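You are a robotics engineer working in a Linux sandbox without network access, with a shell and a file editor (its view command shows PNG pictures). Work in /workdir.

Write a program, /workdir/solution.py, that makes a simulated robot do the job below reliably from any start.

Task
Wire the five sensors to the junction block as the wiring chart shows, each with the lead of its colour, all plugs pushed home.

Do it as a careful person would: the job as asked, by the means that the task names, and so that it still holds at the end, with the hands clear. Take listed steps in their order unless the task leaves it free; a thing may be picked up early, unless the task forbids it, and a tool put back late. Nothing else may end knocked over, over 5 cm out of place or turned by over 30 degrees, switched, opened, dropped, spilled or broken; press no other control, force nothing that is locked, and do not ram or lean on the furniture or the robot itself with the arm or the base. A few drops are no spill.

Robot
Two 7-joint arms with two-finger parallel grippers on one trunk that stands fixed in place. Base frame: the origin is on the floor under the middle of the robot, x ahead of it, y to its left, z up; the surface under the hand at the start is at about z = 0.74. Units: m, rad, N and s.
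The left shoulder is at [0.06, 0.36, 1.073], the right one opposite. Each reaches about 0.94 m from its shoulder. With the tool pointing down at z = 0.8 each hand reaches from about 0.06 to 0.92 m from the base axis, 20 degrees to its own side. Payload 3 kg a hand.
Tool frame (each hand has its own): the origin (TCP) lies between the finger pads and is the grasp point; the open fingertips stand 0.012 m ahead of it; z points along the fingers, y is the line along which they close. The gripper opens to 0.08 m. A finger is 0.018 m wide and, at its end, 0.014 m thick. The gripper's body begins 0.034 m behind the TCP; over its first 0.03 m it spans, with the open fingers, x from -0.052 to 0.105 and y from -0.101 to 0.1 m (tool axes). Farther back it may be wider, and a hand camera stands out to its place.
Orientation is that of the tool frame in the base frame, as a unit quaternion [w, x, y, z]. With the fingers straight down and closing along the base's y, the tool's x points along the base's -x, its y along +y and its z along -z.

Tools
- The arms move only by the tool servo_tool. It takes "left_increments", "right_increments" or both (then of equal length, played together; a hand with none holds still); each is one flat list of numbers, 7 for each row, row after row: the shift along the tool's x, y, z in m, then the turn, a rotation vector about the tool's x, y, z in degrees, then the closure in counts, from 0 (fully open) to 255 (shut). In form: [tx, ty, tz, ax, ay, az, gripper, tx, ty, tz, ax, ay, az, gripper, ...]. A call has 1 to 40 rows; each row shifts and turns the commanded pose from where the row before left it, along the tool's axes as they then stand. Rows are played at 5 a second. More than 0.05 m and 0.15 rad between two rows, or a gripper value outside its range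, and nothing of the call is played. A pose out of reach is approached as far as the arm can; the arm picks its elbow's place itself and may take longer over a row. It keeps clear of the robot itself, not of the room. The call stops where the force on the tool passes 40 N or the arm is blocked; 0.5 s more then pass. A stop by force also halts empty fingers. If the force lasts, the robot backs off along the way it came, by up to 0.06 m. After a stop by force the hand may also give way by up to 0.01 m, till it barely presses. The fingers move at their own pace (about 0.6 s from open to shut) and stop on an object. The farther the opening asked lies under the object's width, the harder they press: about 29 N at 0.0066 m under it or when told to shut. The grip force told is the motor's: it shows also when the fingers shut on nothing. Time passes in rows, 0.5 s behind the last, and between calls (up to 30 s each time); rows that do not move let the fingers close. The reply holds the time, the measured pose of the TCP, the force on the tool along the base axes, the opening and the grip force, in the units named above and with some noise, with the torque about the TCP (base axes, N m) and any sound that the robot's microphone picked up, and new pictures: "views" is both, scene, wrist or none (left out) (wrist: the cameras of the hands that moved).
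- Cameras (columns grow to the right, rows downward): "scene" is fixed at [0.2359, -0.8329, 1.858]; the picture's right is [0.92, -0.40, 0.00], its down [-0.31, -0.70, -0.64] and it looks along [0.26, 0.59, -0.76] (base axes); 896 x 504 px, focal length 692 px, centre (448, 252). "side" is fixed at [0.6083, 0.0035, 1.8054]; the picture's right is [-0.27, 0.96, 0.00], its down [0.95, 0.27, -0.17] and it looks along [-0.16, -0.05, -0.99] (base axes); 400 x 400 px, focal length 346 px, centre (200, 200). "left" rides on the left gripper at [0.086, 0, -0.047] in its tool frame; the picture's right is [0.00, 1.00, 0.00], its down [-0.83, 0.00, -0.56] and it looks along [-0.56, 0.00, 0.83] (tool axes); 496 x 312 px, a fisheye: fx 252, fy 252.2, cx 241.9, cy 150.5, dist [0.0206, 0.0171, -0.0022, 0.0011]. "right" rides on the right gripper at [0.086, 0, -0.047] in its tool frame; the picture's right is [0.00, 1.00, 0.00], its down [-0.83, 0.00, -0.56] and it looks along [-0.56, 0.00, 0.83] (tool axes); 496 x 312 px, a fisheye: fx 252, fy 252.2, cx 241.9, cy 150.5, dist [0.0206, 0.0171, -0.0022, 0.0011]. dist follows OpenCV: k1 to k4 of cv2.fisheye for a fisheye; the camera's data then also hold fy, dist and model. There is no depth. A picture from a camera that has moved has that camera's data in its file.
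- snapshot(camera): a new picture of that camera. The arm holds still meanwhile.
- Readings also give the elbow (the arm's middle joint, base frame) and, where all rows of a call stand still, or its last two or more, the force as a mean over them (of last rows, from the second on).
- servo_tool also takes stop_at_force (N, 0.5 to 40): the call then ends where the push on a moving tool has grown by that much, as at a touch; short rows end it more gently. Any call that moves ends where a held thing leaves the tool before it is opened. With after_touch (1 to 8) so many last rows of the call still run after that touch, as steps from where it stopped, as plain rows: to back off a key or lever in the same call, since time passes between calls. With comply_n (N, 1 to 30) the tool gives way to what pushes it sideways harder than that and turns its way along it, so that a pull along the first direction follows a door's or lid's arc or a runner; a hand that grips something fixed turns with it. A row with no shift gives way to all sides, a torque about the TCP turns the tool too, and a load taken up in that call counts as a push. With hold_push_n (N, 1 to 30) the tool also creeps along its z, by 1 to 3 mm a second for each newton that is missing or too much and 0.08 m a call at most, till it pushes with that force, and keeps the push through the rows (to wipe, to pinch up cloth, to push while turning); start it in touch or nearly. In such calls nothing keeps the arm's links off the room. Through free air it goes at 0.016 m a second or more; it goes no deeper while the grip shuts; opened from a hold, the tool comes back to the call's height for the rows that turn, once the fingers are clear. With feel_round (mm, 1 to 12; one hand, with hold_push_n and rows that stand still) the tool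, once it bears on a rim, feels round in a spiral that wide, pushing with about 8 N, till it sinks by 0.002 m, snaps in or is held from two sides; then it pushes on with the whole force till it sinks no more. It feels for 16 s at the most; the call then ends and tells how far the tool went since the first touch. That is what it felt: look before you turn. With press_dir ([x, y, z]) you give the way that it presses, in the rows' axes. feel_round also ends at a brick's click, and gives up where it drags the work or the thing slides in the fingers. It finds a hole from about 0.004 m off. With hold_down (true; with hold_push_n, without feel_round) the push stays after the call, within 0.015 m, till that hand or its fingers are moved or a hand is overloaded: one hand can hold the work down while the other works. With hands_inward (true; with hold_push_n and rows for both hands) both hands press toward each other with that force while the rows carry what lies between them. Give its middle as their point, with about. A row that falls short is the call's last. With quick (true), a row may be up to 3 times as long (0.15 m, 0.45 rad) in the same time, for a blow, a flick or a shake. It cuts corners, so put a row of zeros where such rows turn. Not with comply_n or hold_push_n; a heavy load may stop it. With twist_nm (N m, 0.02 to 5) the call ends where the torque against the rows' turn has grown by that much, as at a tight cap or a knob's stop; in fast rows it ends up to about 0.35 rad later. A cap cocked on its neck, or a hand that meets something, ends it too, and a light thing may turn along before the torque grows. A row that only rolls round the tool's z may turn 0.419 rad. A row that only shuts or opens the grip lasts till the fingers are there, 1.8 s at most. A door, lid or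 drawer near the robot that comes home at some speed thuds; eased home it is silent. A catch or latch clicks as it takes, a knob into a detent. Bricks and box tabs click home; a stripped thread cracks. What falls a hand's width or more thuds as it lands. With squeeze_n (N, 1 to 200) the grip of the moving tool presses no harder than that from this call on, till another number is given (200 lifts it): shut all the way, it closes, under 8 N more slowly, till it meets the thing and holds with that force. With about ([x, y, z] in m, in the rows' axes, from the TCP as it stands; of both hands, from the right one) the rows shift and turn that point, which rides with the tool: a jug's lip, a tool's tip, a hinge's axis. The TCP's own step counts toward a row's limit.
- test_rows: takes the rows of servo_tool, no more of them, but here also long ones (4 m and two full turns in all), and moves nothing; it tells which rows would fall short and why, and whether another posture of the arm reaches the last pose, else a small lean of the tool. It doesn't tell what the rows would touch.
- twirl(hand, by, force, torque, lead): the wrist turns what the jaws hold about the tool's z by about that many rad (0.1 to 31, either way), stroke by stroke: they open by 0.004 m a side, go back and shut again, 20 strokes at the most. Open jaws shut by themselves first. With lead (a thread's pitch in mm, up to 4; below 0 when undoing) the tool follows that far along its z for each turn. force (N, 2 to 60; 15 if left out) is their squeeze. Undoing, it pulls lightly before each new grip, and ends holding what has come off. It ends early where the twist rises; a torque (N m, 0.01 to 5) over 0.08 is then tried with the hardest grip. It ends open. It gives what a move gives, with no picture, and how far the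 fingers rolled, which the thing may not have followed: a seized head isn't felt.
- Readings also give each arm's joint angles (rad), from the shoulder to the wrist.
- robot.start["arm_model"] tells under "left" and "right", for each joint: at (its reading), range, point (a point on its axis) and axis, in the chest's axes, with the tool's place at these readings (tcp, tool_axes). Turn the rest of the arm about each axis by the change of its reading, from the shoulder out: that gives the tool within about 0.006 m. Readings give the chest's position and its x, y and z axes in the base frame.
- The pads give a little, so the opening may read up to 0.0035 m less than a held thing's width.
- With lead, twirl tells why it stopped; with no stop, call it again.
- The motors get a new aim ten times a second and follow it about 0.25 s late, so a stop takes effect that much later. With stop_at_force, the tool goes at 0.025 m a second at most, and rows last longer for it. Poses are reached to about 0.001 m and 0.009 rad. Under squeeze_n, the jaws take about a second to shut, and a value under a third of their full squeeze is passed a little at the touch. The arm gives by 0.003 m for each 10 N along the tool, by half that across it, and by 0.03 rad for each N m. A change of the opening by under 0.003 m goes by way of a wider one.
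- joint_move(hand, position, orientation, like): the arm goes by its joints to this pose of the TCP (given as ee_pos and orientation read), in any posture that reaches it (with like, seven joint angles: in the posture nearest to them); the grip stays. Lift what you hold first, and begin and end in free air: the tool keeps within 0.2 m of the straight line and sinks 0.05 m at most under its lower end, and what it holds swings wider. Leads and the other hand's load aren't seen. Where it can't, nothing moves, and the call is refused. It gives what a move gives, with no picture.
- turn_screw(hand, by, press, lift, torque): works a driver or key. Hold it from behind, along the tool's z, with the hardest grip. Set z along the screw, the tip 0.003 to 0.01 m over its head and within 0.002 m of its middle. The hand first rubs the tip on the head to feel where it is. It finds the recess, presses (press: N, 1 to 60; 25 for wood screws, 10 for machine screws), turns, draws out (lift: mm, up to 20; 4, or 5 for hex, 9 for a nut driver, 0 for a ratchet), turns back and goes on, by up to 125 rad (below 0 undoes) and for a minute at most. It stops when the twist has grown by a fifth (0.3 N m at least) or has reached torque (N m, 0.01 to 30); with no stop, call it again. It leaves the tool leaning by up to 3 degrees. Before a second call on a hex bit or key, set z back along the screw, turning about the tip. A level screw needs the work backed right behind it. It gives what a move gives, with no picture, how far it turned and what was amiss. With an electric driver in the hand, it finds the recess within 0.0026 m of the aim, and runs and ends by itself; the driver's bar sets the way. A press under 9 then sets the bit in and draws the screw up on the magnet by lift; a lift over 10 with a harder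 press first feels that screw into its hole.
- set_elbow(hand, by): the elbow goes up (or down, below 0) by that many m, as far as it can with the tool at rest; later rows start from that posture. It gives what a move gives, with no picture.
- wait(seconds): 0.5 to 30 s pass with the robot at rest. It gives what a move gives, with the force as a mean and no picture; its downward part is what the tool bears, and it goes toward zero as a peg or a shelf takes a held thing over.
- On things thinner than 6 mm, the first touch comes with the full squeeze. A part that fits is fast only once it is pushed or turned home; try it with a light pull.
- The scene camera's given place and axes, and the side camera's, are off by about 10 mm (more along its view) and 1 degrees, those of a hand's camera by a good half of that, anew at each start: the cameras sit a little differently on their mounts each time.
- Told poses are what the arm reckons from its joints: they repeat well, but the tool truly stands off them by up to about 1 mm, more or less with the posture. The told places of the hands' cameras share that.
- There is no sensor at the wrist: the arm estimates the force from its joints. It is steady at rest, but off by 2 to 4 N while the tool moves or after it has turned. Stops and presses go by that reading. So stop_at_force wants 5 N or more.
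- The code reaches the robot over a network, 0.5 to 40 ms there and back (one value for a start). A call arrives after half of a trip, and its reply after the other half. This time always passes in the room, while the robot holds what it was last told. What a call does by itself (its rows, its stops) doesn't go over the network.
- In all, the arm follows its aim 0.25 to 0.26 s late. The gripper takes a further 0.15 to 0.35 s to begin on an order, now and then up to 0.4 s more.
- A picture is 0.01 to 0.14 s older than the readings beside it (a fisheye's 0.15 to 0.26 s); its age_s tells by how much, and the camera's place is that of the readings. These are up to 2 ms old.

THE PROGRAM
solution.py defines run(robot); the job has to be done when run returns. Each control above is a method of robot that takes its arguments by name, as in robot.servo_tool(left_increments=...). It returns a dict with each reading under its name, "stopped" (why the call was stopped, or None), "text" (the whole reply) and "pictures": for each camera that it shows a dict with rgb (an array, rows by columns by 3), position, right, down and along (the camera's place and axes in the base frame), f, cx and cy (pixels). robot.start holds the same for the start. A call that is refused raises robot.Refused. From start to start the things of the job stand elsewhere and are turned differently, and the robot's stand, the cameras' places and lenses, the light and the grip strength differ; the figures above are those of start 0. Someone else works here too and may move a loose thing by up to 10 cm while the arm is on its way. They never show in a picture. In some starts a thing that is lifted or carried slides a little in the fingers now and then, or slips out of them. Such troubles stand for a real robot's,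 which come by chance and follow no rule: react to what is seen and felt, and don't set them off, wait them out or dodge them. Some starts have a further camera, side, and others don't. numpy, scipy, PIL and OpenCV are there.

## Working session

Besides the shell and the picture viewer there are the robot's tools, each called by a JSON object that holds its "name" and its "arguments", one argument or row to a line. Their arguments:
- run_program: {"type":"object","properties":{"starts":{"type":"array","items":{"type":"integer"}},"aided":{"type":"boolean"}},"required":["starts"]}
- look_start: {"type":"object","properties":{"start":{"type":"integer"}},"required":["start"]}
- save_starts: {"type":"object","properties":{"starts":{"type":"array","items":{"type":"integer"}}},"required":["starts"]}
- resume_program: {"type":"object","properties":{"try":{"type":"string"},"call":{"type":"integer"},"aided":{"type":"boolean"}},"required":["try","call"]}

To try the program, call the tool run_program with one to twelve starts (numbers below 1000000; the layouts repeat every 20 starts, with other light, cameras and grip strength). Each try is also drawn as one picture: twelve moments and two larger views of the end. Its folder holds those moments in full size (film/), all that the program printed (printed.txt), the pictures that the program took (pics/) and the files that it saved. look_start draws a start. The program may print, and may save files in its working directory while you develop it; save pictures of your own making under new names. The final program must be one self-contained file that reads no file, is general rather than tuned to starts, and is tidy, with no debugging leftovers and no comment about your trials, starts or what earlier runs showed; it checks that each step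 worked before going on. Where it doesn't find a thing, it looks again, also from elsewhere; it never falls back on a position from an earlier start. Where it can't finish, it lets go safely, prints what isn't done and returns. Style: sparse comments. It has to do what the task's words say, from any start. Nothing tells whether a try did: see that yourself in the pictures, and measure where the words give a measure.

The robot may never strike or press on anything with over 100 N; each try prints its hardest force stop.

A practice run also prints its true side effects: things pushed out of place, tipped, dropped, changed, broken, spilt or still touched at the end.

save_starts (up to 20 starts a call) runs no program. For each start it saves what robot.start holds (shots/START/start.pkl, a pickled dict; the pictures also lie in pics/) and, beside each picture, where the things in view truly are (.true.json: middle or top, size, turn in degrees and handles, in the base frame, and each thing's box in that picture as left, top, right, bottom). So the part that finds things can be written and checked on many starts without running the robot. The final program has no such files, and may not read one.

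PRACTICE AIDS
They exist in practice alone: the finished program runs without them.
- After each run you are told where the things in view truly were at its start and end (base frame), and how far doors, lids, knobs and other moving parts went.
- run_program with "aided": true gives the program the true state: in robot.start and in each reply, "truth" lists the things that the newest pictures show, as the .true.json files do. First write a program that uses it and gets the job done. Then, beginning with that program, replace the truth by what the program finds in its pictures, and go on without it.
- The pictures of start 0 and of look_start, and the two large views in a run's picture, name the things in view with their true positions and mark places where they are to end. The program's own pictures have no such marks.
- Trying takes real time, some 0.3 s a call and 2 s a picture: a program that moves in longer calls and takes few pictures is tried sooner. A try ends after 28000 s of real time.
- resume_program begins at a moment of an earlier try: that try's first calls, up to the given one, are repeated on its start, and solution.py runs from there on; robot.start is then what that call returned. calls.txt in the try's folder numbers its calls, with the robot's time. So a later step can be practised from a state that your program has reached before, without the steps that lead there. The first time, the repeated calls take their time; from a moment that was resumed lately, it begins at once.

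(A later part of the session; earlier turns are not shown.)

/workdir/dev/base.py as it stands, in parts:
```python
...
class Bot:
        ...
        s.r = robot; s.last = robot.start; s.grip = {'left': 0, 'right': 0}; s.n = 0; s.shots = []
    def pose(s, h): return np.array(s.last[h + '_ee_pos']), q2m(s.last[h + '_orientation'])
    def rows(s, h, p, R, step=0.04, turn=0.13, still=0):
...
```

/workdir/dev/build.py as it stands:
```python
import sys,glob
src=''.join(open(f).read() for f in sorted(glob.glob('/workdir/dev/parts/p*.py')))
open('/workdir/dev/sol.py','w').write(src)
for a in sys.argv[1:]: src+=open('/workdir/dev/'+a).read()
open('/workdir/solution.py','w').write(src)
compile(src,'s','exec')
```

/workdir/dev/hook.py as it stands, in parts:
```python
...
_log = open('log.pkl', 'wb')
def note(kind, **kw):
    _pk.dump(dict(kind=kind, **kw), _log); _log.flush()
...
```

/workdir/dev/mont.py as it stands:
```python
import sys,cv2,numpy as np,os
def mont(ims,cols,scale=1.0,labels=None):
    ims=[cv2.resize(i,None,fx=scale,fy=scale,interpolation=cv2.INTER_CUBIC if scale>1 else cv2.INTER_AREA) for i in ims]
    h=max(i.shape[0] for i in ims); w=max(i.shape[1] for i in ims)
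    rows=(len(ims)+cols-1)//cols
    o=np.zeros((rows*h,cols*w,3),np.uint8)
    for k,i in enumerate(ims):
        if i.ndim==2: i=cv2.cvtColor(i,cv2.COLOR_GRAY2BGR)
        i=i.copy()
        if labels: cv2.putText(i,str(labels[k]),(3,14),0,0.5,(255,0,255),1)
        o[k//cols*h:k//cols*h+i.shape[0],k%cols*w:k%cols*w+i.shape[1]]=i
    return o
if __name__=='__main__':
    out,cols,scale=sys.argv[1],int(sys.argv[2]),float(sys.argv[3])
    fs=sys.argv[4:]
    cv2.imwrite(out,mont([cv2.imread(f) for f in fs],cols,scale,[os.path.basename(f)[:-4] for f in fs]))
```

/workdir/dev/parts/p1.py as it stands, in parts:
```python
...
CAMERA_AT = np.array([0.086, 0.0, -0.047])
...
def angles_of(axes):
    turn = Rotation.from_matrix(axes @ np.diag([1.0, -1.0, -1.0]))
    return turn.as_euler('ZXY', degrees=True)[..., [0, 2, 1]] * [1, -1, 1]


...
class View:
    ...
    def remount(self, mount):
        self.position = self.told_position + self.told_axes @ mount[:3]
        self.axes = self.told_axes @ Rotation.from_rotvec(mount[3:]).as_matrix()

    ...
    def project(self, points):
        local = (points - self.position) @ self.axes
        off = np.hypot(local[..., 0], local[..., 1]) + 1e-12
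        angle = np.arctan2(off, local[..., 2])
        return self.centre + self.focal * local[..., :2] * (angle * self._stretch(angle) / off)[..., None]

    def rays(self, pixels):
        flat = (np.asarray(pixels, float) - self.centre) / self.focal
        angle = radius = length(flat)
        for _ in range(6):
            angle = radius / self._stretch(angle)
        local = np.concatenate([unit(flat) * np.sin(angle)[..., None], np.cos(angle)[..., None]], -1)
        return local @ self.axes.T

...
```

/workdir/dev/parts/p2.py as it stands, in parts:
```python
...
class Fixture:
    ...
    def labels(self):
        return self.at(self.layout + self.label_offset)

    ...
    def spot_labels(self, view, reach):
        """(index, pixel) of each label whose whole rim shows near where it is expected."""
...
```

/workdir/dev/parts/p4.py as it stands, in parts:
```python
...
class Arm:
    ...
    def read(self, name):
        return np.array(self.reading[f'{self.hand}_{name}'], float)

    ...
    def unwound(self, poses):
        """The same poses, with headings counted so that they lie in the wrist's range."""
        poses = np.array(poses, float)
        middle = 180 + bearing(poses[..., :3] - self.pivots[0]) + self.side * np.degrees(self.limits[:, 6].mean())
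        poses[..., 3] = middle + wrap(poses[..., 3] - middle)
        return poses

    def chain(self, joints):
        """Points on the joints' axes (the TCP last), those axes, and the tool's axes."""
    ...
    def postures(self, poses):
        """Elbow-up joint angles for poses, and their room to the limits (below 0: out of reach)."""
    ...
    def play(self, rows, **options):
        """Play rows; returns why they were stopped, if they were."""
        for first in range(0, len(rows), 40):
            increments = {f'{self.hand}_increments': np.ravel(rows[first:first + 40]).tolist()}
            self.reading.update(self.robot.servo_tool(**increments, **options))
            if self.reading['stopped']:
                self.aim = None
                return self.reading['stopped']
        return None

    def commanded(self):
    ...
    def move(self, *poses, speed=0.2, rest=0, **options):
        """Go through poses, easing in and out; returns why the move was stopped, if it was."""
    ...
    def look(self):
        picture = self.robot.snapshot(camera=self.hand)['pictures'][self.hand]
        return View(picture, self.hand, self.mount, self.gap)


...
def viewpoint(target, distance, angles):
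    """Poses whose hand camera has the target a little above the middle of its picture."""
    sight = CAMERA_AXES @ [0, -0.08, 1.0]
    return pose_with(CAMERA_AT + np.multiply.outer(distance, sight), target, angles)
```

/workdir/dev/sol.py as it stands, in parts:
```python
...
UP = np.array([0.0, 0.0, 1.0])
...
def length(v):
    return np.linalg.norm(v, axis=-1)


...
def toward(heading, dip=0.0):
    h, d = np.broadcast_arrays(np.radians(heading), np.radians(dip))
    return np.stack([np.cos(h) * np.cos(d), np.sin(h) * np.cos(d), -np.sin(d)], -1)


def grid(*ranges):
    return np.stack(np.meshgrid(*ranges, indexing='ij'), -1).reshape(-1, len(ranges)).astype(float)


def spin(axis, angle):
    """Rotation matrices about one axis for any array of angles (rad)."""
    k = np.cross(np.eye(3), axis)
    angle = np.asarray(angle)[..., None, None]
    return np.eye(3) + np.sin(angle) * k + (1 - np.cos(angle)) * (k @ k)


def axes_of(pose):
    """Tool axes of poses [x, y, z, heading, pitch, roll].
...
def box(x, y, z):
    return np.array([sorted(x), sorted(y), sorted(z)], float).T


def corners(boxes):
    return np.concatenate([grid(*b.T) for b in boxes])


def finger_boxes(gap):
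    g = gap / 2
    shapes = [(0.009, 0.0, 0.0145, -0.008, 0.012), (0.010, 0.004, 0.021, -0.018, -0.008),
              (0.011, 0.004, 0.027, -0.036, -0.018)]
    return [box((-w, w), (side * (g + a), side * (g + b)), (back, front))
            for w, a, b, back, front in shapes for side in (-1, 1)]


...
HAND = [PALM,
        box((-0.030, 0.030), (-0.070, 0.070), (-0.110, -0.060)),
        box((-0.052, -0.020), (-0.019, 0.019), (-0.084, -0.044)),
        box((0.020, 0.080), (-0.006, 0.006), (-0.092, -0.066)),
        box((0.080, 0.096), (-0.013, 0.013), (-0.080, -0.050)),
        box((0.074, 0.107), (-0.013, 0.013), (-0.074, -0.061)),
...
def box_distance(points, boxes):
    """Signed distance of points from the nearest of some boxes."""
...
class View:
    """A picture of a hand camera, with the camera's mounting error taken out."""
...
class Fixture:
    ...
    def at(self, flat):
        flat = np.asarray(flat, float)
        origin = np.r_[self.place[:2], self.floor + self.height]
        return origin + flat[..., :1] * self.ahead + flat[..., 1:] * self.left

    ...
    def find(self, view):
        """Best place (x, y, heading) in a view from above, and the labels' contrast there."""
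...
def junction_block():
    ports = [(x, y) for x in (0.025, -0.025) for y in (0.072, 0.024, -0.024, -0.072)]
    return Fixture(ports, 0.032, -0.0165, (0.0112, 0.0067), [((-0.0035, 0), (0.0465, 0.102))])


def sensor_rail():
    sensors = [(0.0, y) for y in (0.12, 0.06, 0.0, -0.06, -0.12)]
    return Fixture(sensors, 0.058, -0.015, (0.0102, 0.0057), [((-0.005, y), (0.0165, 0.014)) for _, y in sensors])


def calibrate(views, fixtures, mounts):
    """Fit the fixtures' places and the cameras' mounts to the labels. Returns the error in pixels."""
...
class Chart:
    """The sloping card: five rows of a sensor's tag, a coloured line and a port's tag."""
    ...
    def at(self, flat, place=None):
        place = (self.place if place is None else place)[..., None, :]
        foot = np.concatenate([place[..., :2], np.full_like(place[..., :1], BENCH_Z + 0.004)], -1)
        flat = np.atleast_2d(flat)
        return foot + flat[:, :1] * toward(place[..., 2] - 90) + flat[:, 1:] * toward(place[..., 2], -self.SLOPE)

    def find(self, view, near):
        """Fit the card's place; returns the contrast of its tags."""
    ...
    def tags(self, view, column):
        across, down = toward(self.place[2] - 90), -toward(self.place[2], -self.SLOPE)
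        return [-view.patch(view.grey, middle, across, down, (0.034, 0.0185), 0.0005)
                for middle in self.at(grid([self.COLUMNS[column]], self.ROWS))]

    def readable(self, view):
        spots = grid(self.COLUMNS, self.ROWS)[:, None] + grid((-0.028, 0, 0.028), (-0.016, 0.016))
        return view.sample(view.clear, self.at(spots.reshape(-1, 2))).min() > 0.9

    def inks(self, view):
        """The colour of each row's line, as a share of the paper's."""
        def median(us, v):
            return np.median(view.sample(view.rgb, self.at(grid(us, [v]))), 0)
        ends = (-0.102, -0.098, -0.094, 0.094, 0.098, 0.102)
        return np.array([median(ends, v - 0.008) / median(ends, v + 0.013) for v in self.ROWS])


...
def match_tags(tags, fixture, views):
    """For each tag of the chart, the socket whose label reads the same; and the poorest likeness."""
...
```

```bash
cd /workdir/dev; grep "t=" ../runs/006_start5/printed.txt | cut -c1-220; head -5 ../runs/006_start5/printed.txt; python3 - <<'EOF'
import re
s=open('parts/p4.py').read()
s=s.replace("""            if self.reading['stopped']:
                self.aim = None
                return self.reading['stopped']
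        return None
""","""            if self.reading['stopped'] or 'short' in self.reading['text']:
                self.aim = None
                return self.reading['stopped'] or 'the arm fell short'
        return None
""")
open('parts/p4.py','w').write(s)
s=open('hook.py').read()
s=s.replace("def note(","""_txt = open('out.txt', 'w')
import builtins as _b
def print(*a, **k): _b.print(*a, file=_txt, flush=True)
def note(""")
open('hook.py','w').write(s)
EOF
cat > parts/p5.py <<'EOF'
# ---------------------------------------------------------------- room

class Solid:
    def __init__(self, origin, axes, boxes):
        self.origin, self.axes, self.boxes = origin, axes, boxes

    def distance(self, points):
        return box_distance((points - self.origin) @ self.axes, self.boxes)

    def edges(self, step):
        """Points along the edges of the boxes' tops."""
        lines = []
        for low, high in self.boxes:
            ring = [[low[0], low[1], high[2]], [high[0], low[1], high[2]], high, [low[0], high[1], high[2]]]
            lines += [line(ring[i - 1], ring[i], step) for i in range(4)]
        return np.concatenate(lines) @ self.axes.T + self.origin


def line(start, end, step):
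    return np.linspace(start, end, int(length(np.subtract(end, start)[:3]) / step) + 2)


def distance_to(poses, boxes, points):
    """For each pose, how near these boxes of the tool come to the points."""
    poses = np.atleast_2d(poses)
    span = length(corners(boxes)).max() + 0.06
    points = points[cKDTree(poses[:, :3]).query(points)[0] < span] if len(points) else points
    if not len(points):
        return np.full(len(poses), 0.06)
    parts = np.array_split(poses, len(poses) * len(points) // 100000 + 1)
    return np.concatenate([box_distance((points - p[:, None, :3]) @ axes_of(p), boxes).min(1, initial=0.06)
                           for p in parts])


class Room:
    """What stands on the bench, for keeping the arms clear of it."""

    def __init__(self, block, rail, chart):
        def stand(fixture, boxes):
            return Solid(fixture.at([0, 0]), spin(UP, np.radians(fixture.place[2])), boxes)
        self.floor = block.floor
        sensors = [box((-0.022, 0.012), (y - 0.014, y + 0.014), (-0.1, 0)) for _, y in rail.layout]
        self.fixtures = [
            stand(block, [box((-0.050, 0.044), (-0.103, 0.103), (-0.1, 0)),
                          box((-0.019, 0.013), (-0.120, 0.120), (-0.1, -0.025))]),
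            stand(rail, sensors + [box((-0.021, 0.011), (-0.152, 0.152), (-0.1, -0.028)),
                                   box((0.0, 0.028), (-0.150, 0.150), (-0.1, -0.050))])]
        card = np.stack([toward(chart.place[2] - 90), toward(chart.place[2], -chart.SLOPE),
                         toward(chart.place[2], -chart.SLOPE - 90)], 1)
        width, height = chart.SIZE
        self.card = Solid(chart.at([0, 0])[0], card, [box((-width / 2, width / 2), (0, height), (-0.2, 0))])
        self.solids = self.fixtures + [self.card, stand(rail, [box((0.33, 1), (-1, 1), (-1, 1))])]
        self.edges = np.concatenate([s.edges(0.005) for s in self.fixtures] + [self.card.edges(0.012)])

    def distance(self, points):
        return np.min([solid.distance(points) for solid in self.solids], 0)

    def clearance(self, poses, boxes, bench=True):
        poses = np.atleast_2d(poses)
        points = corners(boxes) @ axes_of(poses).transpose(0, 2, 1) + poses[:, None, :3]
        nearest = np.minimum(self.distance(points).min(1), distance_to(poses, boxes, self.edges))
        return np.minimum(nearest, points[..., 2].min(1) - self.floor) if bench else nearest

    def ease(self, arm, poses):
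        """Room to the joints' limits; below 0 out of reach, or where the wrist would touch something."""
        joints, room = arm.postures(poses)
        points, hinges, _ = arm.chain(joints)
        elbow, wrist, sideways = points[:, 3], points[:, 5], 0.055 * hinges[:, 5]
        links = np.stack([wrist + sideways, wrist - sideways, 0.7 * wrist + 0.3 * elbow, elbow], 1)
        free = np.minimum(self.distance(links), links[..., 2] - self.floor).min(1) - 0.06
        return np.minimum(room, 15 * free)


EOF
cat > exp1.py <<'EOF'
def run(robot):
    reading = dict(robot.start)
    L, R = Arm(robot, 'left', reading), Arm(robot, 'right', reading)
    block, rail, chart = junction_block(), sensor_rail(), Chart()
    def shot(a, p):
        p = a.unwound(p); j, room = a.postures(p)
        st = a.move(p, rest=1); print(a.hand, p, a.pose - p, st, '\n    ', j[0], room, a.read('joint angles')); return a.look()
    L.move(np.array([0.42, 0.45, 1.08, 180, 0, 0]))
    v = shot(R, viewpoint(np.array([0.6, 0, 0.76]), 0.38, [180, 20, 0]))
    for f in (block, rail):
        f.place, val = f.find(v); print(f.place, val)
    h = block.place[2] + 180
    mid = (block.at([0, 0]) + rail.at([0, 0])) / 2
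    v = shot(R, viewpoint(rail.at([0.12, 0]) + 0.07 * UP, 0.36, [h, -18, 0]))
    print(chart.find(v, np.r_[rail.at([0.1, 0])[:2], rail.place[2]]), chart.place)
    room = Room(block, rail, chart)
    def view(a, target, dist, heading, pitch):
        off = grid((0, 0.03, 0.06, 0.1), np.arange(-60, 61, 15), np.arange(-40, 21, 10))
        poses = a.unwound(viewpoint(target, dist + off[:, 0], np.c_[off[:, 1:] + [heading, pitch], 0 * off[:, 0]]))
        cost = length(off / [0.05, 30, 20]) + 10 * np.maximum(0.25 - room.ease(a, poses), 0) + 300 * np.maximum(0.04 - room.clearance(poses, HAND + finger_boxes(0.08)), 0)
        print(off[np.argmin(cost)], cost.min())
        return shot(a, poses[np.argmin(cost)])
    for a in (R, L):
        s = a.side
        view(a, block.at([0, 0]), 0.15, h, 20)
        view(a, rail.at([-0.02, 0]), 0.17, h, 10)
        view(a, mid - 0.02 * block.ahead, 0.24, h - s * 85, 0)
        view(a, mid, 0.3, h, -15)
        view(a, mid - 0.02 * block.ahead, 0.24, h + s * 75, -10)
        side = block.at([0.03, s * 0.27]) - 0.03 * UP
        view(a, side, 0.3, h + s * 80, 30)
        view(a, side, 0.27, h + s * 80, 0)
        view(a, side, 0.3, h, 5)
        a.move(np.array([0.42, s * 0.45, 1.08, 180, 0, 0]))
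EOF
python3 build.py exp1.py hook.py
cat > lg.py <<'EOF'
import pickle,sys,glob,numpy as np,cv2
sys.path.insert(0,'/workdir/dev')
from mont import mont
import sol
from sol import *
np.set_printoptions(suppress=True, precision=4, linewidth=200)
def load(run):
    out=[]
    with open(f'/workdir/runs/{run}/log.pkl','rb') as f:
        while True:
            try: out.append(pickle.load(f))
            except (EOFError,pickle.UnpicklingError): return out
def views_of(log,mounts=None):
    vs=[]
    for e in log:
        if e['kind']=='call' and e['name']=='snapshot' and e['kw']['camera'] in('left','right'):
            h=e['kw']['camera']; v=View(e['out']['pictures'][h],h,mounts[h] if mounts else np.zeros(6),e['last'][h+'_finger_gap'])
            v.truth=e['out'].get('truth'); v.last=e['last']; v.n=e['n']; vs.append(v)
    return vs
def bgr(v): return np.ascontiguousarray(v.rgb[:,:,::-1].astype(np.uint8))
EOF
cat > /tmp/a.py <<'EOF'
import sys; sys.path.insert(0,'/workdir/dev')
from lg import *
import time
for r in sys.argv[1:]:
    vs=views_of(load(r)); block,rail,chart=junction_block(),sensor_rail(),Chart()
    t=time.time()
    for f in (block,rail): f.place,val=f.find(vs[0]); print(f.place,val)
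    print(time.time()-t); print(chart.find(vs[1], np.r_[rail.at([0.1, 0])[:2], rail.place[2]]), chart.place,time.time()-t,chart.readable(vs[1]))
    mounts={'left':np.zeros(6),'right':np.zeros(6)}
    print(calibrate(vs,[block,rail],mounts),mounts,block.place,rail.place,block.floor,time.time()-t)
    print(match_tags(chart.tags(vs[1],0),rail,vs),match_tags(chart.tags(vs[1],1),block,vs),chart.inks(vs[1]))
EOF
python3 /tmp/a.py 006_start1 006_start5
```

```text
right [  0.6036  -0.       1.0391 180.      28.       0.    ] [-0.0004  0.0004 -0.0002 -0.2502  0.1282 -0.0555] None 
     [0.4857 0.6767 0.0324 1.1306 0.2174 1.7622 0.5107] [0.4806] [0.346 0.688 0.251 1.138 0.105 1.749 0.576]
[ 0.6605 -0.1076  0.    ] 0.5891500115394592
[0.8485 0.0204 4.    ] 0.39619776606559753
right [  0.8222   0.0288   1.1098 180.     -12.       0.    ] [-0.1158 -0.0155 -0.0372 -0.2638 20.8336 -0.4394] None 
[ 0.609  -0.0463  0.    ] 0.5924451947212219
[ 0.765   0.0117 -2.    ] 0.4671907424926758
2.368067979812622
0.55847675 [ 0.8494 -0.1113 -8.    ] 2.961984157562256 True
0.08640348150890986 {'left': array([ 0.0011,  0.0001,  0.0099,  0.0006,  0.0091, -0.0098]), 'right': array([ 0.0006, -0.0033, -0.0045,  0.0019, -0.0125, -0.0065])} [ 0.6053 -0.0505 -0.0038] [ 0.7603  0.0096 -0.0876] 0.7411792655886722 8.892816066741943
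(array([1, 2, 3, 4, 0]), np.float64(0.5623778700828552)) (array([4, 0, 6, 1, 3]), np.float64(0.8847737312316895)) [[0.9952 0.8576 0.2108]
 [0.9283 0.4692 0.2828]
 [0.2915 0.6338 0.3992]
 [0.4916 0.3711 0.7195]
 [0.2094 0.2374 0.2731]]
[ 0.6605 -0.1076  0.    ] 0.5891500115394592
[0.8485 0.0204 4.    ] 0.39619776606559753
1.8487217426300049
0.1852408 [  0.8888  -0.1946 -11.1875] 2.4257094860076904 False
inf {'left': array([0., 0., 0., 0., 0., 0.]), 'right': array([0., 0., 0., 0., 0., 0.])} [ 0.6605 -0.1076  0.    ] [0.8485 0.0204 4.    ] 0.74 3.9184834957122803
(array([1, 3, 4, 2, 0]), np.float64(0.46073058247566223)) (array([4, 5, 7, 0, 1]), np.float64(0.5520131587982178)) [[1.9677 1.6901 0.4154]
 [0.93   0.4537 0.2406]
 [0.4425 0.7329 0.5097]
 [0.6656 0.5738 0.8197]
 [0.6181 0.6224 0.6273]]
```

```bash
cd /workdir/dev && cat > /tmp/b.py <<'EOF'
import sys; sys.path.insert(0,'/workdir/dev')
from lg import *
log=load('006_start5')
keys={}
for e in log:
    if e['kind']=='call':
        for k,v in e['out'].items(): keys[k]=v
print({k:v for k,v in keys.items() if isinstance(v,str)})
a=views_of(load('006_start1')); b=views_of(log)
cv2.imwrite('/workdir/v/a.jpg',mont([bgr(v) for v in (a[0],a[1],b[0])],3,1.0))
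EOF
python3 /tmp/b.py
```

```text
{'taken': '', 'right hand out of reach, approached as far as the arm can': 'row 7 (row 7: the arm is stretched; short by 0.009 m and 0.0 rad)', 'left hand out of reach, approached as far as the arm can': 'row 2 (row 2: the arm is stretched; short by 0.024 m and 0.017 rad)'}
```

View /workdir/v/a.jpg

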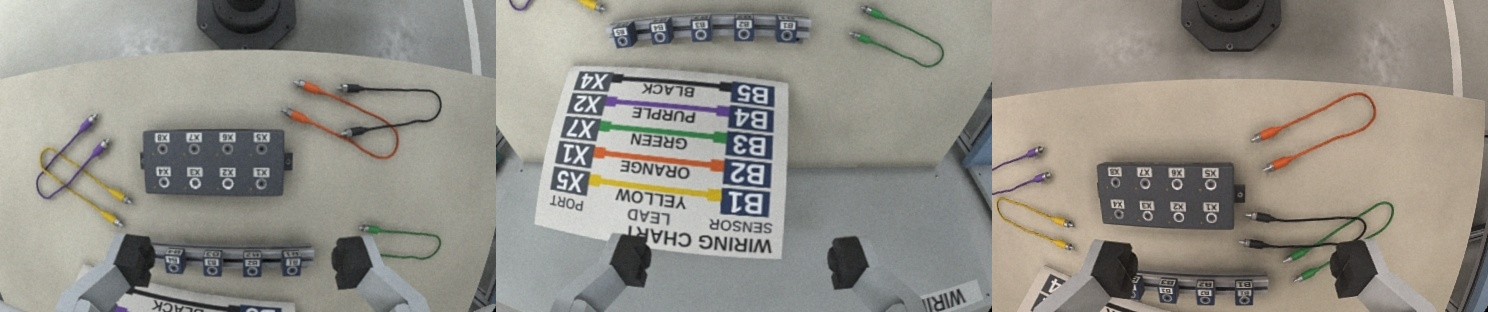

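```bash
cd /workdir/dev && python3 - <<'EOF'
s=open('exp1.py').read()
a=s.index("    for f in (block, rail):"); b=s.index("    print(chart.find")
s=s[:a]+"""    block.place, val = block.find(v); print(block.place, val)
    h = block.place[2] + 180
    poses = R.unwound(viewpoint(block.at([0.25, 0]) + 0.06 * UP, 0.38, grid([h], np.arange(-10, -31, -5), [0])))
    v = shot(R, poses[np.argmax(np.minimum(R.postures(poses)[1], 0.2))])
    rail.place, val = rail.find(v); print(rail.place, val)
    mid = (block.at([0, 0]) + rail.at([0, 0])) / 2
"""+s[b:]
open('exp1.py','w').write(s)
EOF
python3 build.py exp1.py hook.py
```

```text
(no output)
```

{"name": "run_program", "arguments": {
  "starts": [5,7,11,19],
  "aided": true
}}

```text
start 5: the program ran to its end; ended at 66 s after 39 calls; force stops 0; side effects: none; picture: runs/007_start5/film.png
truly, at the start (base frame, m): yellow lead middle [0.722, -0.421, 0.743]; yellow plug middle [0.718, -0.306, 0.747], turned 167.0 degrees; yellow plug middle [0.765, -0.315, 0.747], turned -8.0 degrees; orange lead middle [0.542, 0.163, 0.743]; orange plug middle [0.564, 0.051, 0.747], turned -161.0 degrees; orange plug middle [0.608, 0.07, 0.747], turned 26.0 degrees; green lead middle [0.731, 0.218, 0.743]; green plug middle [0.763, 0.108, 0.747], turned 29.0 degrees; green plug middle [0.805, 0.131, 0.747], turned -159.0 degrees; purple lead middle [0.642, -0.456, 0.743]; purple plug middle [0.589, -0.355, 0.747], turned -167.0 degrees; purple plug middle [0.635, -0.342, 0.747], turned 17.0 degrees; black lead middle [0.724, 0.152, 0.746]; black plug middle [0.691, 0.046, 0.747], turned -12.0 degrees; black plug middle [0.738, 0.036, 0.747], turned -11.0 degrees
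truly, at the end (base frame, m): yellow lead middle [0.722, -0.421, 0.743]; yellow plug middle [0.718, -0.306, 0.747], turned 167.0 degrees; yellow plug middle [0.765, -0.315, 0.747], turned -8.0 degrees; orange lead middle [0.542, 0.163, 0.743]; orange plug middle [0.564, 0.051, 0.747], turned -161.0 degrees; orange plug middle [0.608, 0.07, 0.747], turned 26.0 degrees; green lead middle [0.731, 0.218, 0.743]; green plug middle [0.763, 0.108, 0.747], turned 29.0 degrees; green plug middle [0.805, 0.131, 0.747], turned -159.0 degrees; purple lead middle [0.642, -0.456, 0.743]; purple plug middle [0.589, -0.355, 0.747], turned -167.0 degrees; purple plug middle [0.635, -0.342, 0.747], turned 17.0 degrees; black lead middle [0.724, 0.152, 0.746]; black plug middle [0.691, 0.046, 0.747], turned -12.0 degrees; black plug middle [0.738, 0.036, 0.747], turned -11.0 degrees

start 7: the program ran to its end; ended at 66 s after 39 calls; force stops 0; side effects: none; picture: runs/007_start7/film.png
truly, at the start (base frame, m): yellow lead middle [0.657, -0.306, 0.743]; yellow plug middle [0.579, -0.222, 0.747], turned -151.0 degrees; yellow plug middle [0.62, -0.197, 0.747], turned 33.0 degrees; orange lead middle [0.47, 0.293, 0.743]; orange plug middle [0.425, 0.188, 0.747], turned 165.0 degrees; orange plug middle [0.473, 0.179, 0.747], turned -8.0 degrees; green lead middle [0.597, 0.397, 0.745]; green plug middle [0.589, 0.284, 0.747], turned -134.0 degrees; green plug middle [0.638, 0.288, 0.748], turned -38.0 degrees; purple lead middle [0.495, -0.299, 0.743]; purple plug middle [0.453, -0.192, 0.747], turned -173.0 degrees; purple plug middle [0.501, -0.184, 0.747], turned 12.0 degrees; black lead middle [0.598, 0.301, 0.743]; black plug middle [0.523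, 0.214, 0.747], turned 149.0 degrees; black plug middle [0.565, 0.192, 0.747], turned 146.0 degrees
truly, at the end (base frame, m): yellow lead middle [0.657, -0.306, 0.743]; yellow plug middle [0.579, -0.222, 0.747], turned -151.0 degrees; yellow plug middle [0.62, -0.197, 0.747], turned 33.0 degrees; orange lead middle [0.47, 0.293, 0.743]; orange plug middle [0.425, 0.188, 0.747], turned 165.0 degrees; orange plug middle [0.473, 0.179, 0.747], turned -8.0 degrees; green lead middle [0.597, 0.397, 0.745]; green plug middle [0.589, 0.284, 0.747], turned -134.0 degrees; green plug middle [0.638, 0.288, 0.748], turned -38.0 degrees; purple lead middle [0.495, -0.299, 0.743]; purple plug middle [0.453, -0.192, 0.747], turned -173.0 degrees; purple plug middle [0.501, -0.184, 0.747], turned 12.0 degrees; black lead middle [0.598, 0.301, 0.743]; black plug middle [0.523, 0.214, 0.747], turned 149.0 degrees; black plug middle [0.565, 0.192, 0.747], turned 146.0 degrees

start 11: the program ran to its end; ended at 66 s after 39 calls; force stops 0; side effects: none; picture: runs/007_start11/film.png
truly, at the start (base frame, m): yellow lead middle [0.661, -0.45, 0.743]; yellow plug middle [0.586, -0.363, 0.747], turned -154.0 degrees; yellow plug middle [0.628, -0.34, 0.747], turned 31.0 degrees; orange lead middle [0.438, 0.263, 0.743]; orange plug middle [0.44, 0.149, 0.747], turned -172.0 degrees; orange plug middle [0.486, 0.16, 0.747], turned 120.0 degrees; green lead middle [0.642, 0.252, 0.743]; green plug middle [0.668, 0.14, 0.747], turned -159.0 degrees; green plug middle [0.711, 0.16, 0.747], turned -169.0 degrees; purple lead middle [0.544, -0.365, 0.743]; purple plug middle [0.528, -0.253, 0.747], turned 177.0 degrees; purple plug middle [0.576,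 -0.254, 0.747], turned -1.0 degrees; black lead middle [0.479, 0.134, 0.754]; black plug middle [0.433, 0.05, 0.747], turned -155.0 degrees; black plug middle [0.475, 0.073, 0.747], turned -152.0 degrees
truly, at the end (base frame, m): yellow lead middle [0.661, -0.45, 0.743]; yellow plug middle [0.586, -0.363, 0.747], turned -154.0 degrees; yellow plug middle [0.628, -0.34, 0.747], turned 31.0 degrees; orange lead middle [0.438, 0.263, 0.743]; orange plug middle [0.44, 0.149, 0.747], turned -172.0 degrees; orange plug middle [0.486, 0.16, 0.747], turned 120.0 degrees; green lead middle [0.642, 0.252, 0.743]; green plug middle [0.668, 0.14, 0.747], turned -159.0 degrees; green plug middle [0.711, 0.16, 0.747], turned -169.0 degrees; purple lead middle [0.544, -0.365, 0.743]; purple plug middle [0.528, -0.253, 0.747], turned 177.0 degrees; purple plug middle [0.576, -0.254, 0.747], turned -1.0 degrees; black lead middle [0.479, 0.134, 0.754]; black plug middle [0.433, 0.05, 0.747], turned -155.0 degrees; black plug middle [0.475, 0.073, 0.747], turned -152.0 degrees

start 19: the program ran to its end; ended at 66 s after 39 calls; force stops 0; side effects: none; picture: runs/007_start19/film.png
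truly, at the start (base frame, m): yellow lead middle [0.707, -0.295, 0.743]; yellow plug middle [0.651, -0.195, 0.747], turned -171.0 degrees; yellow plug middle [0.697, -0.181, 0.747], turned 20.0 degrees; orange lead middle [0.445, 0.275, 0.743]; orange plug middle [0.485, 0.169, 0.747], turned -147.0 degrees; orange plug middle [0.526, 0.195, 0.747], turned -147.0 degrees; green lead middle [0.756, 0.262, 0.743]; green plug middle [0.736, 0.15, 0.747], turned 178.0 degrees; green plug middle [0.784, 0.151, 0.747], turned 168.0 degrees; purple lead middle [0.648, -0.376, 0.743]; purple plug middle [0.636, -0.262, 0.747], turned 166.0 degrees; purple plug middle [0.686, -0.267, 0.747], turned -169.0 degrees; black lead middle [0.51, 0.238, 0.743]; black plug middle [0.541, 0.128, 0.747], turned -156.0 degrees; black plug middle [0.583, 0.151, 0.747], turned -169.0 degrees; wiring chart middle [0.918, -0.113, 0.873], turned -89.0 degrees
truly, at the end (base frame, m): yellow lead middle [0.707, -0.295, 0.743]; yellow plug middle [0.651, -0.195, 0.747], turned -171.0 degrees; yellow plug middle [0.697, -0.181, 0.747], turned 20.0 degrees; orange lead middle [0.445, 0.275, 0.743]; orange plug middle [0.485, 0.169, 0.747], turned -147.0 degrees; orange plug middle [0.526, 0.195, 0.747], turned -147.0 degrees; green lead middle [0.756, 0.262, 0.743]; green plug middle [0.736, 0.15, 0.747], turned 178.0 degrees; green plug middle [0.784, 0.151, 0.747], turned 168.0 degrees; purple lead middle [0.648, -0.376, 0.743]; purple plug middle [0.636, -0.262, 0.747], turned 166.0 degrees; purple plug middle [0.686, -0.267, 0.747], turned -169.0 degrees; black lead middle [0.51, 0.238, 0.743]; black plug middle [0.541, 0.128, 0.747], turned -156.0 degrees; black plug middle [0.583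, 0.151, 0.747], turned -169.0 degrees
```

```bash
cd /workdir/dev; grep -h "short" ../runs/007_*/out.txt | cut -c1-200; cat > /tmp/a.py <<'EOF'
import sys; sys.path.insert(0,'/workdir/dev')
from lg import *
import time
ims=[]
for r in sys.argv[1:]:
    vs=views_of(load(r)); block,rail,chart=junction_block(),sensor_rail(),Chart()
    block.place,a=block.find(vs[0]); rail.place,b=rail.find(vs[1])
    print(r,'%.2f %.2f %.2f'%(a,b,chart.find(vs[1], np.r_[rail.at([0.1, 0])[:2], rail.place[2]])), chart.place,chart.readable(vs[1]))
    mounts={'left':np.zeros(6),'right':np.zeros(6)}
    print('  %.3f'%calibrate(vs,[block,rail],mounts),mounts['left'],mounts['right'],'\n  ',block.place,rail.place-block.place,'%.4f'%block.floor)
    print('  ',*match_tags(chart.tags(vs[1],0),rail,vs),*match_tags(chart.tags(vs[1],1),block,vs))
    pickle.dump((mounts,block,rail,chart),open(f'/workdir/runs/{r}/cal.pkl','wb'))
    ims+=[bgr(vs[i]) for i in (7,15,16)]
    if r==sys.argv[1]:
      for v in vs:
        R=Rotation.from_quat(np.roll(v.last[v.hand+'_orientation'],-1)).as_matrix()
        o=[]
        for f in (block,rail):
            fl=f.spot_labels(v,0.0015)
            if fl:
                ry=v.rays([p for _,p in fl]); L=f.labels()[[i for i,_ in fl]]
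                X=v.position+ry*((L[:,2]-v.position[2])/ry[:,2])[:,None]; o+=[len(fl),((X-L).mean(0)[:2]*1000).round(2)]
        print(v.hand,angles_of(R).round(),((v.tool_position-v.last[v.hand+'_ee_pos'])*1000).round(1),*o)
cv2.imwrite('/workdir/v/a.jpg',mont(ims,3,1.1))
EOF
python3 /tmp/a.py 007_start7 007_start5 007_start11 007_start19
```

```text
007_start7 0.50 0.47 0.36 [ 0.7538  0.1055 15.9375] True
  0.090 [-0.0073  0.0023 -0.0038  0.0131  0.0057 -0.0072] [-0.0024 -0.0001  0.0085  0.      0.0069  0.0128] 
   [ 0.5057 -0.0007 -0.023 ] [0.1549 0.     0.0151] 0.7403
   [0 1 2 3 4] 0.7926703095436096 [4 0 6 1 3] 0.9784948229789734
right [180.  20.   0.] [-0.3 -0.6  0.9] 8 [ 0.16 -0.09] 5 [ 0.45 -0.1 ]
right [180. -10.   0.] [-0.5 -0.6  0.6] 5 [0.05 0.1 ]
right [-180.   20.    0.] [-0.5 -0.7  0.8] 8 [-0.06  0.28]
right [-180.   10.   -0.] [-0.7 -0.6  0.7] 5 [-0.1  0.2]
right [-95.   0.   0.] [-0.8 -0.3  0.7] 8 [0.88 0.22] 5 [ 0.85 -0.  ]
right [180. -15.   0.] [-0.5 -0.5  0.9] 8 [0.19 0.28] 3 [-0.33  0.33]
right [105. -10.   0.] [-0.6 -1.1  0.9] 8 [-0.06  0.5 ] 4 [-0.12  0.5 ]
right [100.  30.   0.] [-0.7 -0.9  0.7]
right [100.  -0.  -0.] [-0.9 -0.7  0.7]
right [180.   5.   0.] [-0.5 -0.7  0.8] 7 [ 0.11 -0.18] 1 [ 0.5 -0.5]
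left [-180.   20.   -0.] [-0.8 -1.   0.8] 8 [-0.12  0.06]
left [-180.   10.   -0.] [-0.7 -1.1  0.8] 5 [-0.5  -0.15]
left [95. -0.  0.] [-1.  -1.1  1. ] 8 [ 0.09 -1.06] 5 [ 0.4 -1. ]
left [180. -15.   0.] [-0.8 -1.5  1.2] 8 [-0.22 -0.62] 2 [-1. -1.]
left [-105.  -10.    0.] [-0.8 -0.9  1.4] 8 [-0.56  0.03] 4 [-0.63 -0.12]
left [-100.   30.    0.] [-1.2 -1.   0.8]
left [-100.    0.    0.] [-1.2 -0.9  0.8] 1 [-1.   -0.25]
left [-180.    5.   -0.] [-0.7 -1.   1.1] 7 [0.07 0.32] 2 [0.25 0.25]
007_start5 0.58 0.61 0.22 [  0.8789  -0.1867 -14.25  ] True
  0.096 [-0.004   0.0067  0.002   0.0004 -0.0038  0.0083] [-0.0007 -0.0025  0.0058 -0.0007  0.0103  0.0007] 
   [ 0.6562 -0.1006 -0.0444] [ 0.155  -0.0002 -0.0216] 0.7419
   [0 1 2 3 4] 0.6694188117980957 [4 0 6 1 3] 0.8914419412612915
007_start11 0.60 0.60 0.46 [ 0.8278 -0.172   9.5625] False
  0.083 [-0.0015  0.0025  0.0033 -0.0104  0.0062  0.0076] [ 0.0008 -0.0043  0.0002 -0.0048  0.007  -0.0032] 
   [ 0.5555 -0.1003 -0.0468] [ 0.155  -0.      0.0219] 0.7406
   [0 1 2 3 4] 0.8160992860794067 [4 0 6 1 3] 0.8630990982055664
007_start19 0.64 0.63 0.47 [ 0.8227 -0.1066  0.    ] True
  0.105 [ 0.0002 -0.001   0.0089 -0.0052 -0.0181  0.0003] [-0.0035 -0.0045  0.0033 -0.0096 -0.0076 -0.0072] 
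   [ 0.6061 -0.0498  0.0945] [ 0.1549  0.0003 -0.0858] 0.7403
   [0 1 2 3 4] 0.8952444195747375 [4 0 6 1 3] 0.8560749292373657
```

View /workdir/v/a.jpg

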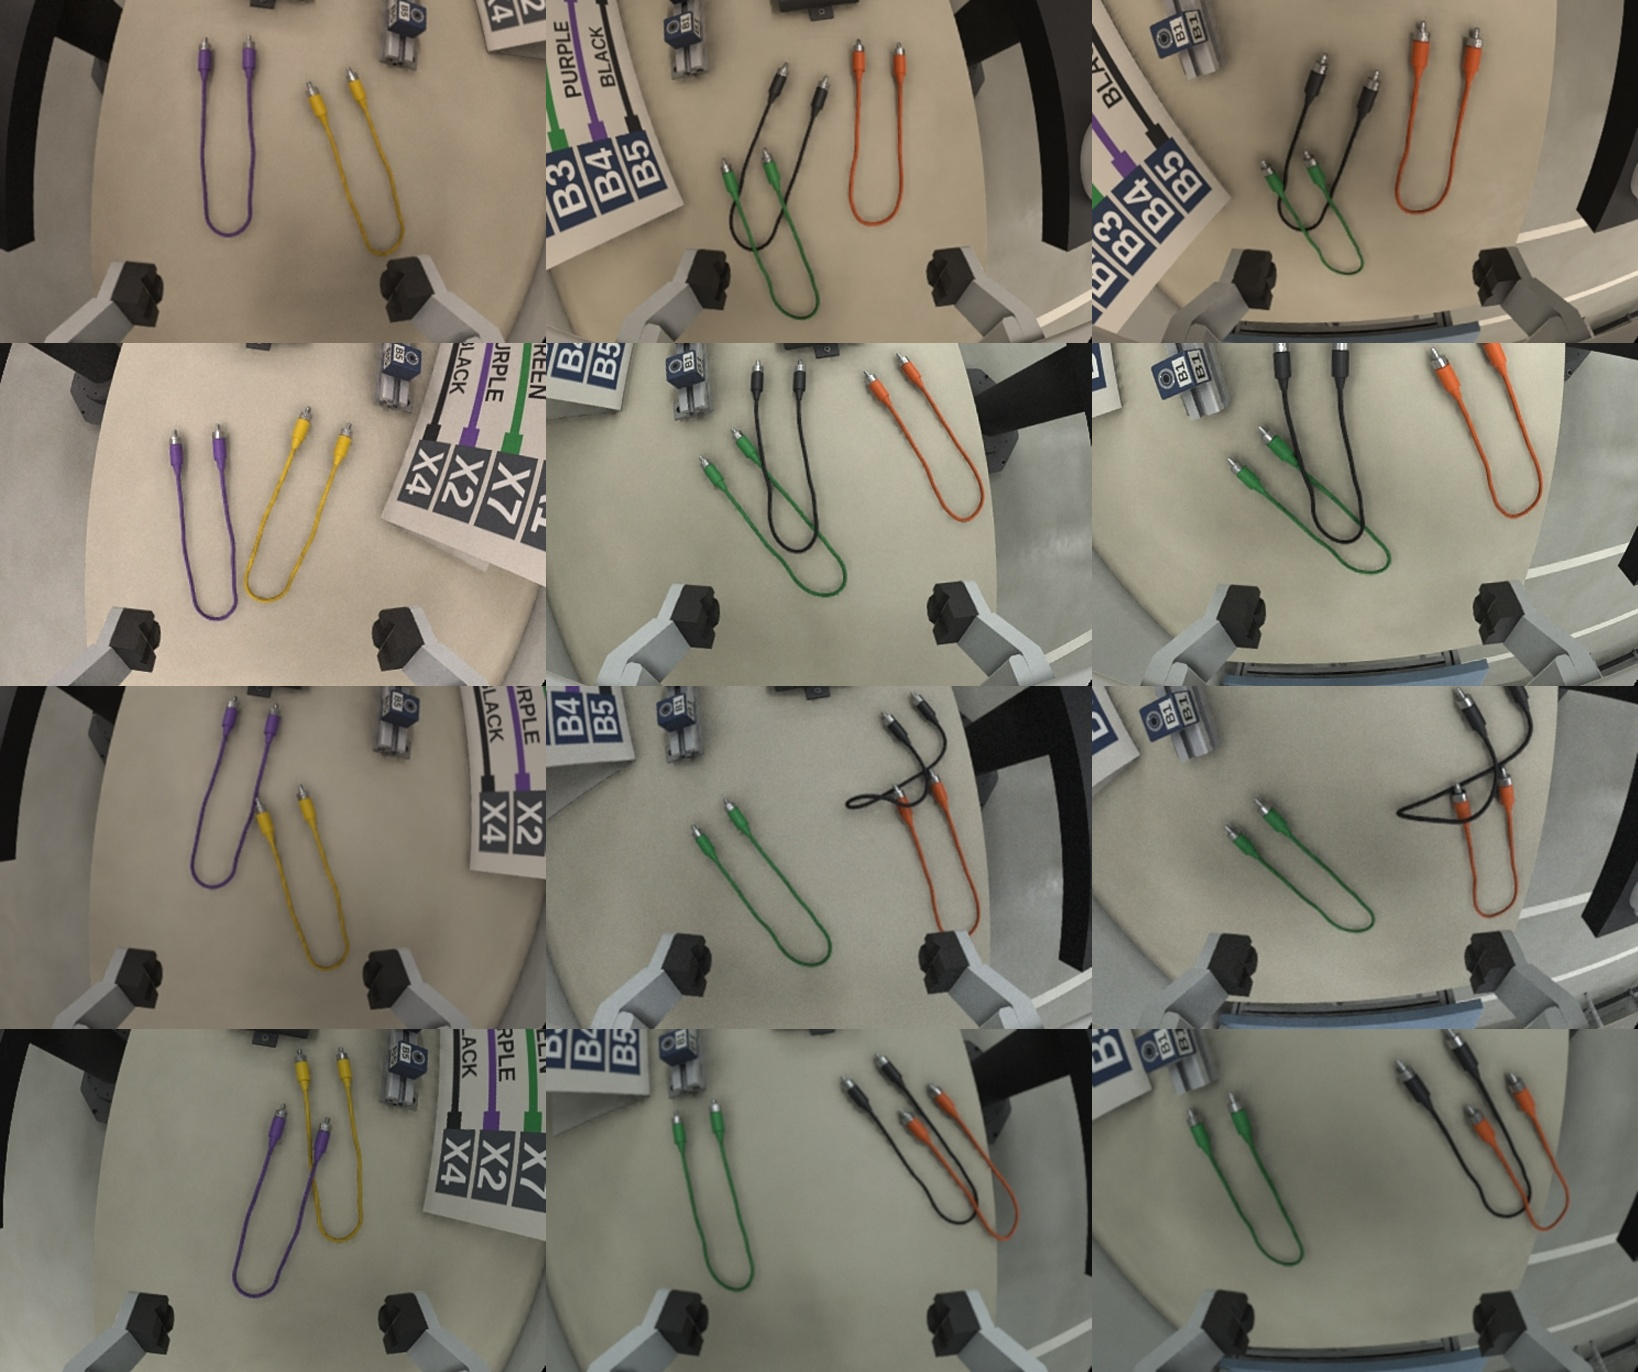

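```bash
cd /workdir/dev && cat > /tmp/b.py <<'EOF'
import sys; sys.path.insert(0,'/workdir/dev')
from lg import *
class Rb: pass
for r in sys.argv[1:]:
    log=load(r); mounts,block,rail,chart=pickle.load(open(f'/workdir/runs/{r}/cal.pkl','rb')); vs=views_of(log,mounts)
    print(r,'chart %.2f'%chart.find(vs[1], np.r_[rail.at([0.1, 0])[:2], rail.place[2]]),chart.place,*match_tags(chart.tags(vs[1],0),rail,vs),*match_tags(chart.tags(vs[1],1),block,vs))
    rb=Rb(); rb.start=log[0]['start']; arms={h:Arm(rb,h,rb.start) for h in ('left','right')}
    S=[]
    for i,v in enumerate(vs):
        for f in (block,rail):
            fl=f.spot_labels(v,0.0025)
            if len(fl)>1: S.append((i,f,[a for a,_ in fl],np.array([p for _,p in fl])))
        v.P,v.H,_=[a[0] for a in arms[v.hand].chain(np.array([v.last[v.hand+'_joint angles']]))]
        v.cp=v.told_position.copy(); v.ep=np.array(v.last[v.hand+'_ee_pos'])+v.tool_axes@CAMERA_AT; v.ca=v.told_axes.copy()
    x0=np.r_[mounts['left'],mounts['right'],block.floor,block.place,rail.place,0,np.zeros(20)]
    for src in ('cp','ep'):
      for model in ('none','const','joint'):
        def res(x):
            block.floor=x[12]; rail.floor=x[12]+x[19]; block.place=x[13:16]; rail.place=x[16:19]; o=[]
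            for i,f,idx,px in S:
                v=vs[i]; k=v.hand=='right'; e=x[20+10*k:30+10*k]; v.told_position=getattr(v,src).copy(); v.told_axes=v.ca
                if model!='none': v.told_position+=e[:3]
                if model=='joint':
                    v.told_position+=e[3:]@np.cross(v.H,v.told_position-v.P[:7]); v.told_axes=Rotation.from_rotvec(e[3:]@v.H).as_matrix()@v.ca
                v.remount(x[6*k:6*k+6]); o.append((v.project(f.labels()[idx])-px).ravel())
            res.px=np.concatenate(o)
            return np.r_[res.px/0.2,x[20:]/0.001,x[:12]/0.01,(x[12]-0.74)/0.004]
        s=least_squares(res,x0,loss='soft_l1',x_scale='jac'); res(s.x)
        print('  ',src,model,'%.1f rms %.3f'%(s.cost,res.px.std()),s.x[12:15],'%.4f'%s.x[19],(s.x[20:23]*1000).round(1),(s.x[30:33]*1000).round(1))
EOF
python3 /tmp/b.py 007_start7 007_start5 007_start11 007_start19
```

```text
007_start7 chart 0.55 [ 0.7552  0.1063 14.8046] [0 1 2 3 4] 0.9475038647651672 [4 0 6 1 3] 0.9747111201286316
   cp none 236.4 rms 0.411 [ 0.7401  0.5058 -0.0007] -0.0005 [0. 0. 0.] [0. 0. 0.]
   cp const 116.7 rms 0.230 [ 0.7407  0.5058 -0.0008] -0.0003 [0.4 0.6 0.1] [-0.4 -0.6 -0.1]
   cp joint 78.2 rms 0.174 [ 0.7415  0.5061 -0.0007] -0.0003 [ 0.4  0.3 -0.4] [-0.4 -0.3  0.3]
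   ep none 196.2 rms 0.355 [0.7394 0.5067 0.0002] -0.0004 [0. 0. 0.] [0. 0. 0.]
   ep const 102.7 rms 0.211 [0.7397 0.5066 0.0001] -0.0003 [0.3 0.5 0.4] [-0.3 -0.5 -0.3]
   ep joint 75.1 rms 0.167 [0.7406 0.5073 0.0001] -0.0002 [-0.1  0.3 -0.6] [ 0.1 -0.3  0.5]
007_start5 chart 0.49 [  0.8757  -0.1859 -13.941 ] [0 1 2 3 4] 0.9451108574867249 [4 0 6 1 3] 0.9506641626358032
   cp none 349.5 rms 0.546 [ 0.7419  0.6565 -0.1007] 0.0003 [0. 0. 0.] [0. 0. 0.]
   cp const 163.9 rms 0.290 [ 0.742   0.656  -0.1005] 0.0003 [ 0.9 -0.4  0.1] [-0.9  0.4 -0.2]
   cp joint 103.8 rms 0.199 [ 0.7418  0.6556 -0.0995] 0.0003 [1.3 0.2 0.7] [-1.2 -0.2 -0.9]
   ep none 237.8 rms 0.402 [ 0.741   0.6576 -0.1005] 0.0004 [0. 0. 0.] [0. 0. 0.]
   ep const 148.4 rms 0.272 [ 0.7407  0.6574 -0.1003] 0.0004 [ 0.4 -0.5  0.3] [-0.4  0.5 -0.4]
   ep joint 96.4 rms 0.189 [ 0.7406  0.657  -0.0995] 0.0003 [0.8 0.1 1.3] [-0.8 -0.1 -1.5]
007_start11 chart 0.52 [ 0.825  -0.1684  9.9126] [0 1 2 3 4] 0.9472393989562988 [4 0 6 1 3] 0.8621506094932556
   cp none 135.3 rms 0.263 [ 0.7402  0.5555 -0.1003] -0.0002 [0. 0. 0.] [0. 0. 0.]
   cp const 111.0 rms 0.233 [ 0.7407  0.5554 -0.1003] -0.0002 [ 0.1 -0.  -0.8] [-0.1  0.   0.7]
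   cp joint 84.3 rms 0.181 [ 0.7416  0.5564 -0.0998] -0.0001 [-0.3 -0.1 -2.2] [0.3 0.1 1.4]
   ep none 142.1 rms 0.272 [ 0.7403  0.557  -0.1001] -0.0002 [0. 0. 0.] [0. 0. 0.]
   ep const 108.9 rms 0.230 [ 0.7403  0.557  -0.1002] -0.0002 [-0.2 -0.1 -0.8] [0.2 0.1 0.8]
   ep joint 77.8 rms 0.174 [ 0.7413  0.558  -0.1   ] 0.0000 [ 0.  -0.4 -2. ] [0.  0.5 1.3]
007_start19 chart 0.57 [ 0.8225 -0.114   0.5712] [0 1 2 3 4] 0.9396959543228149 [4 0 6 1 3] 0.9858531951904297
   cp none 128.9 rms 0.253 [ 0.7405  0.6061 -0.0498] 0.0000 [0. 0. 0.] [0. 0. 0.]
   cp const 92.5 rms 0.201 [ 0.7399  0.6061 -0.0498] -0.0000 [-0.1  0.1  1.2] [ 0.1 -0.1 -1.2]
   cp joint 87.3 rms 0.191 [ 0.7401  0.6065 -0.0501] 0.0001 [0.  0.1 1. ] [-0.  -0.1 -1. ]
   ep none 212.2 rms 0.354 [ 0.7403  0.607  -0.0492] 0.0001 [0. 0. 0.] [0. 0. 0.]
   ep const 116.7 rms 0.235 [ 0.7394  0.6071 -0.049 ] -0.0001 [-0.4 -0.2  1.2] [ 0.4  0.2 -1.1]
   ep joint 105.0 rms 0.213 [ 0.7392  0.6072 -0.0491] -0.0001 [-0.5  0.1  0.6] [ 0.4 -0.1 -0.5]
```

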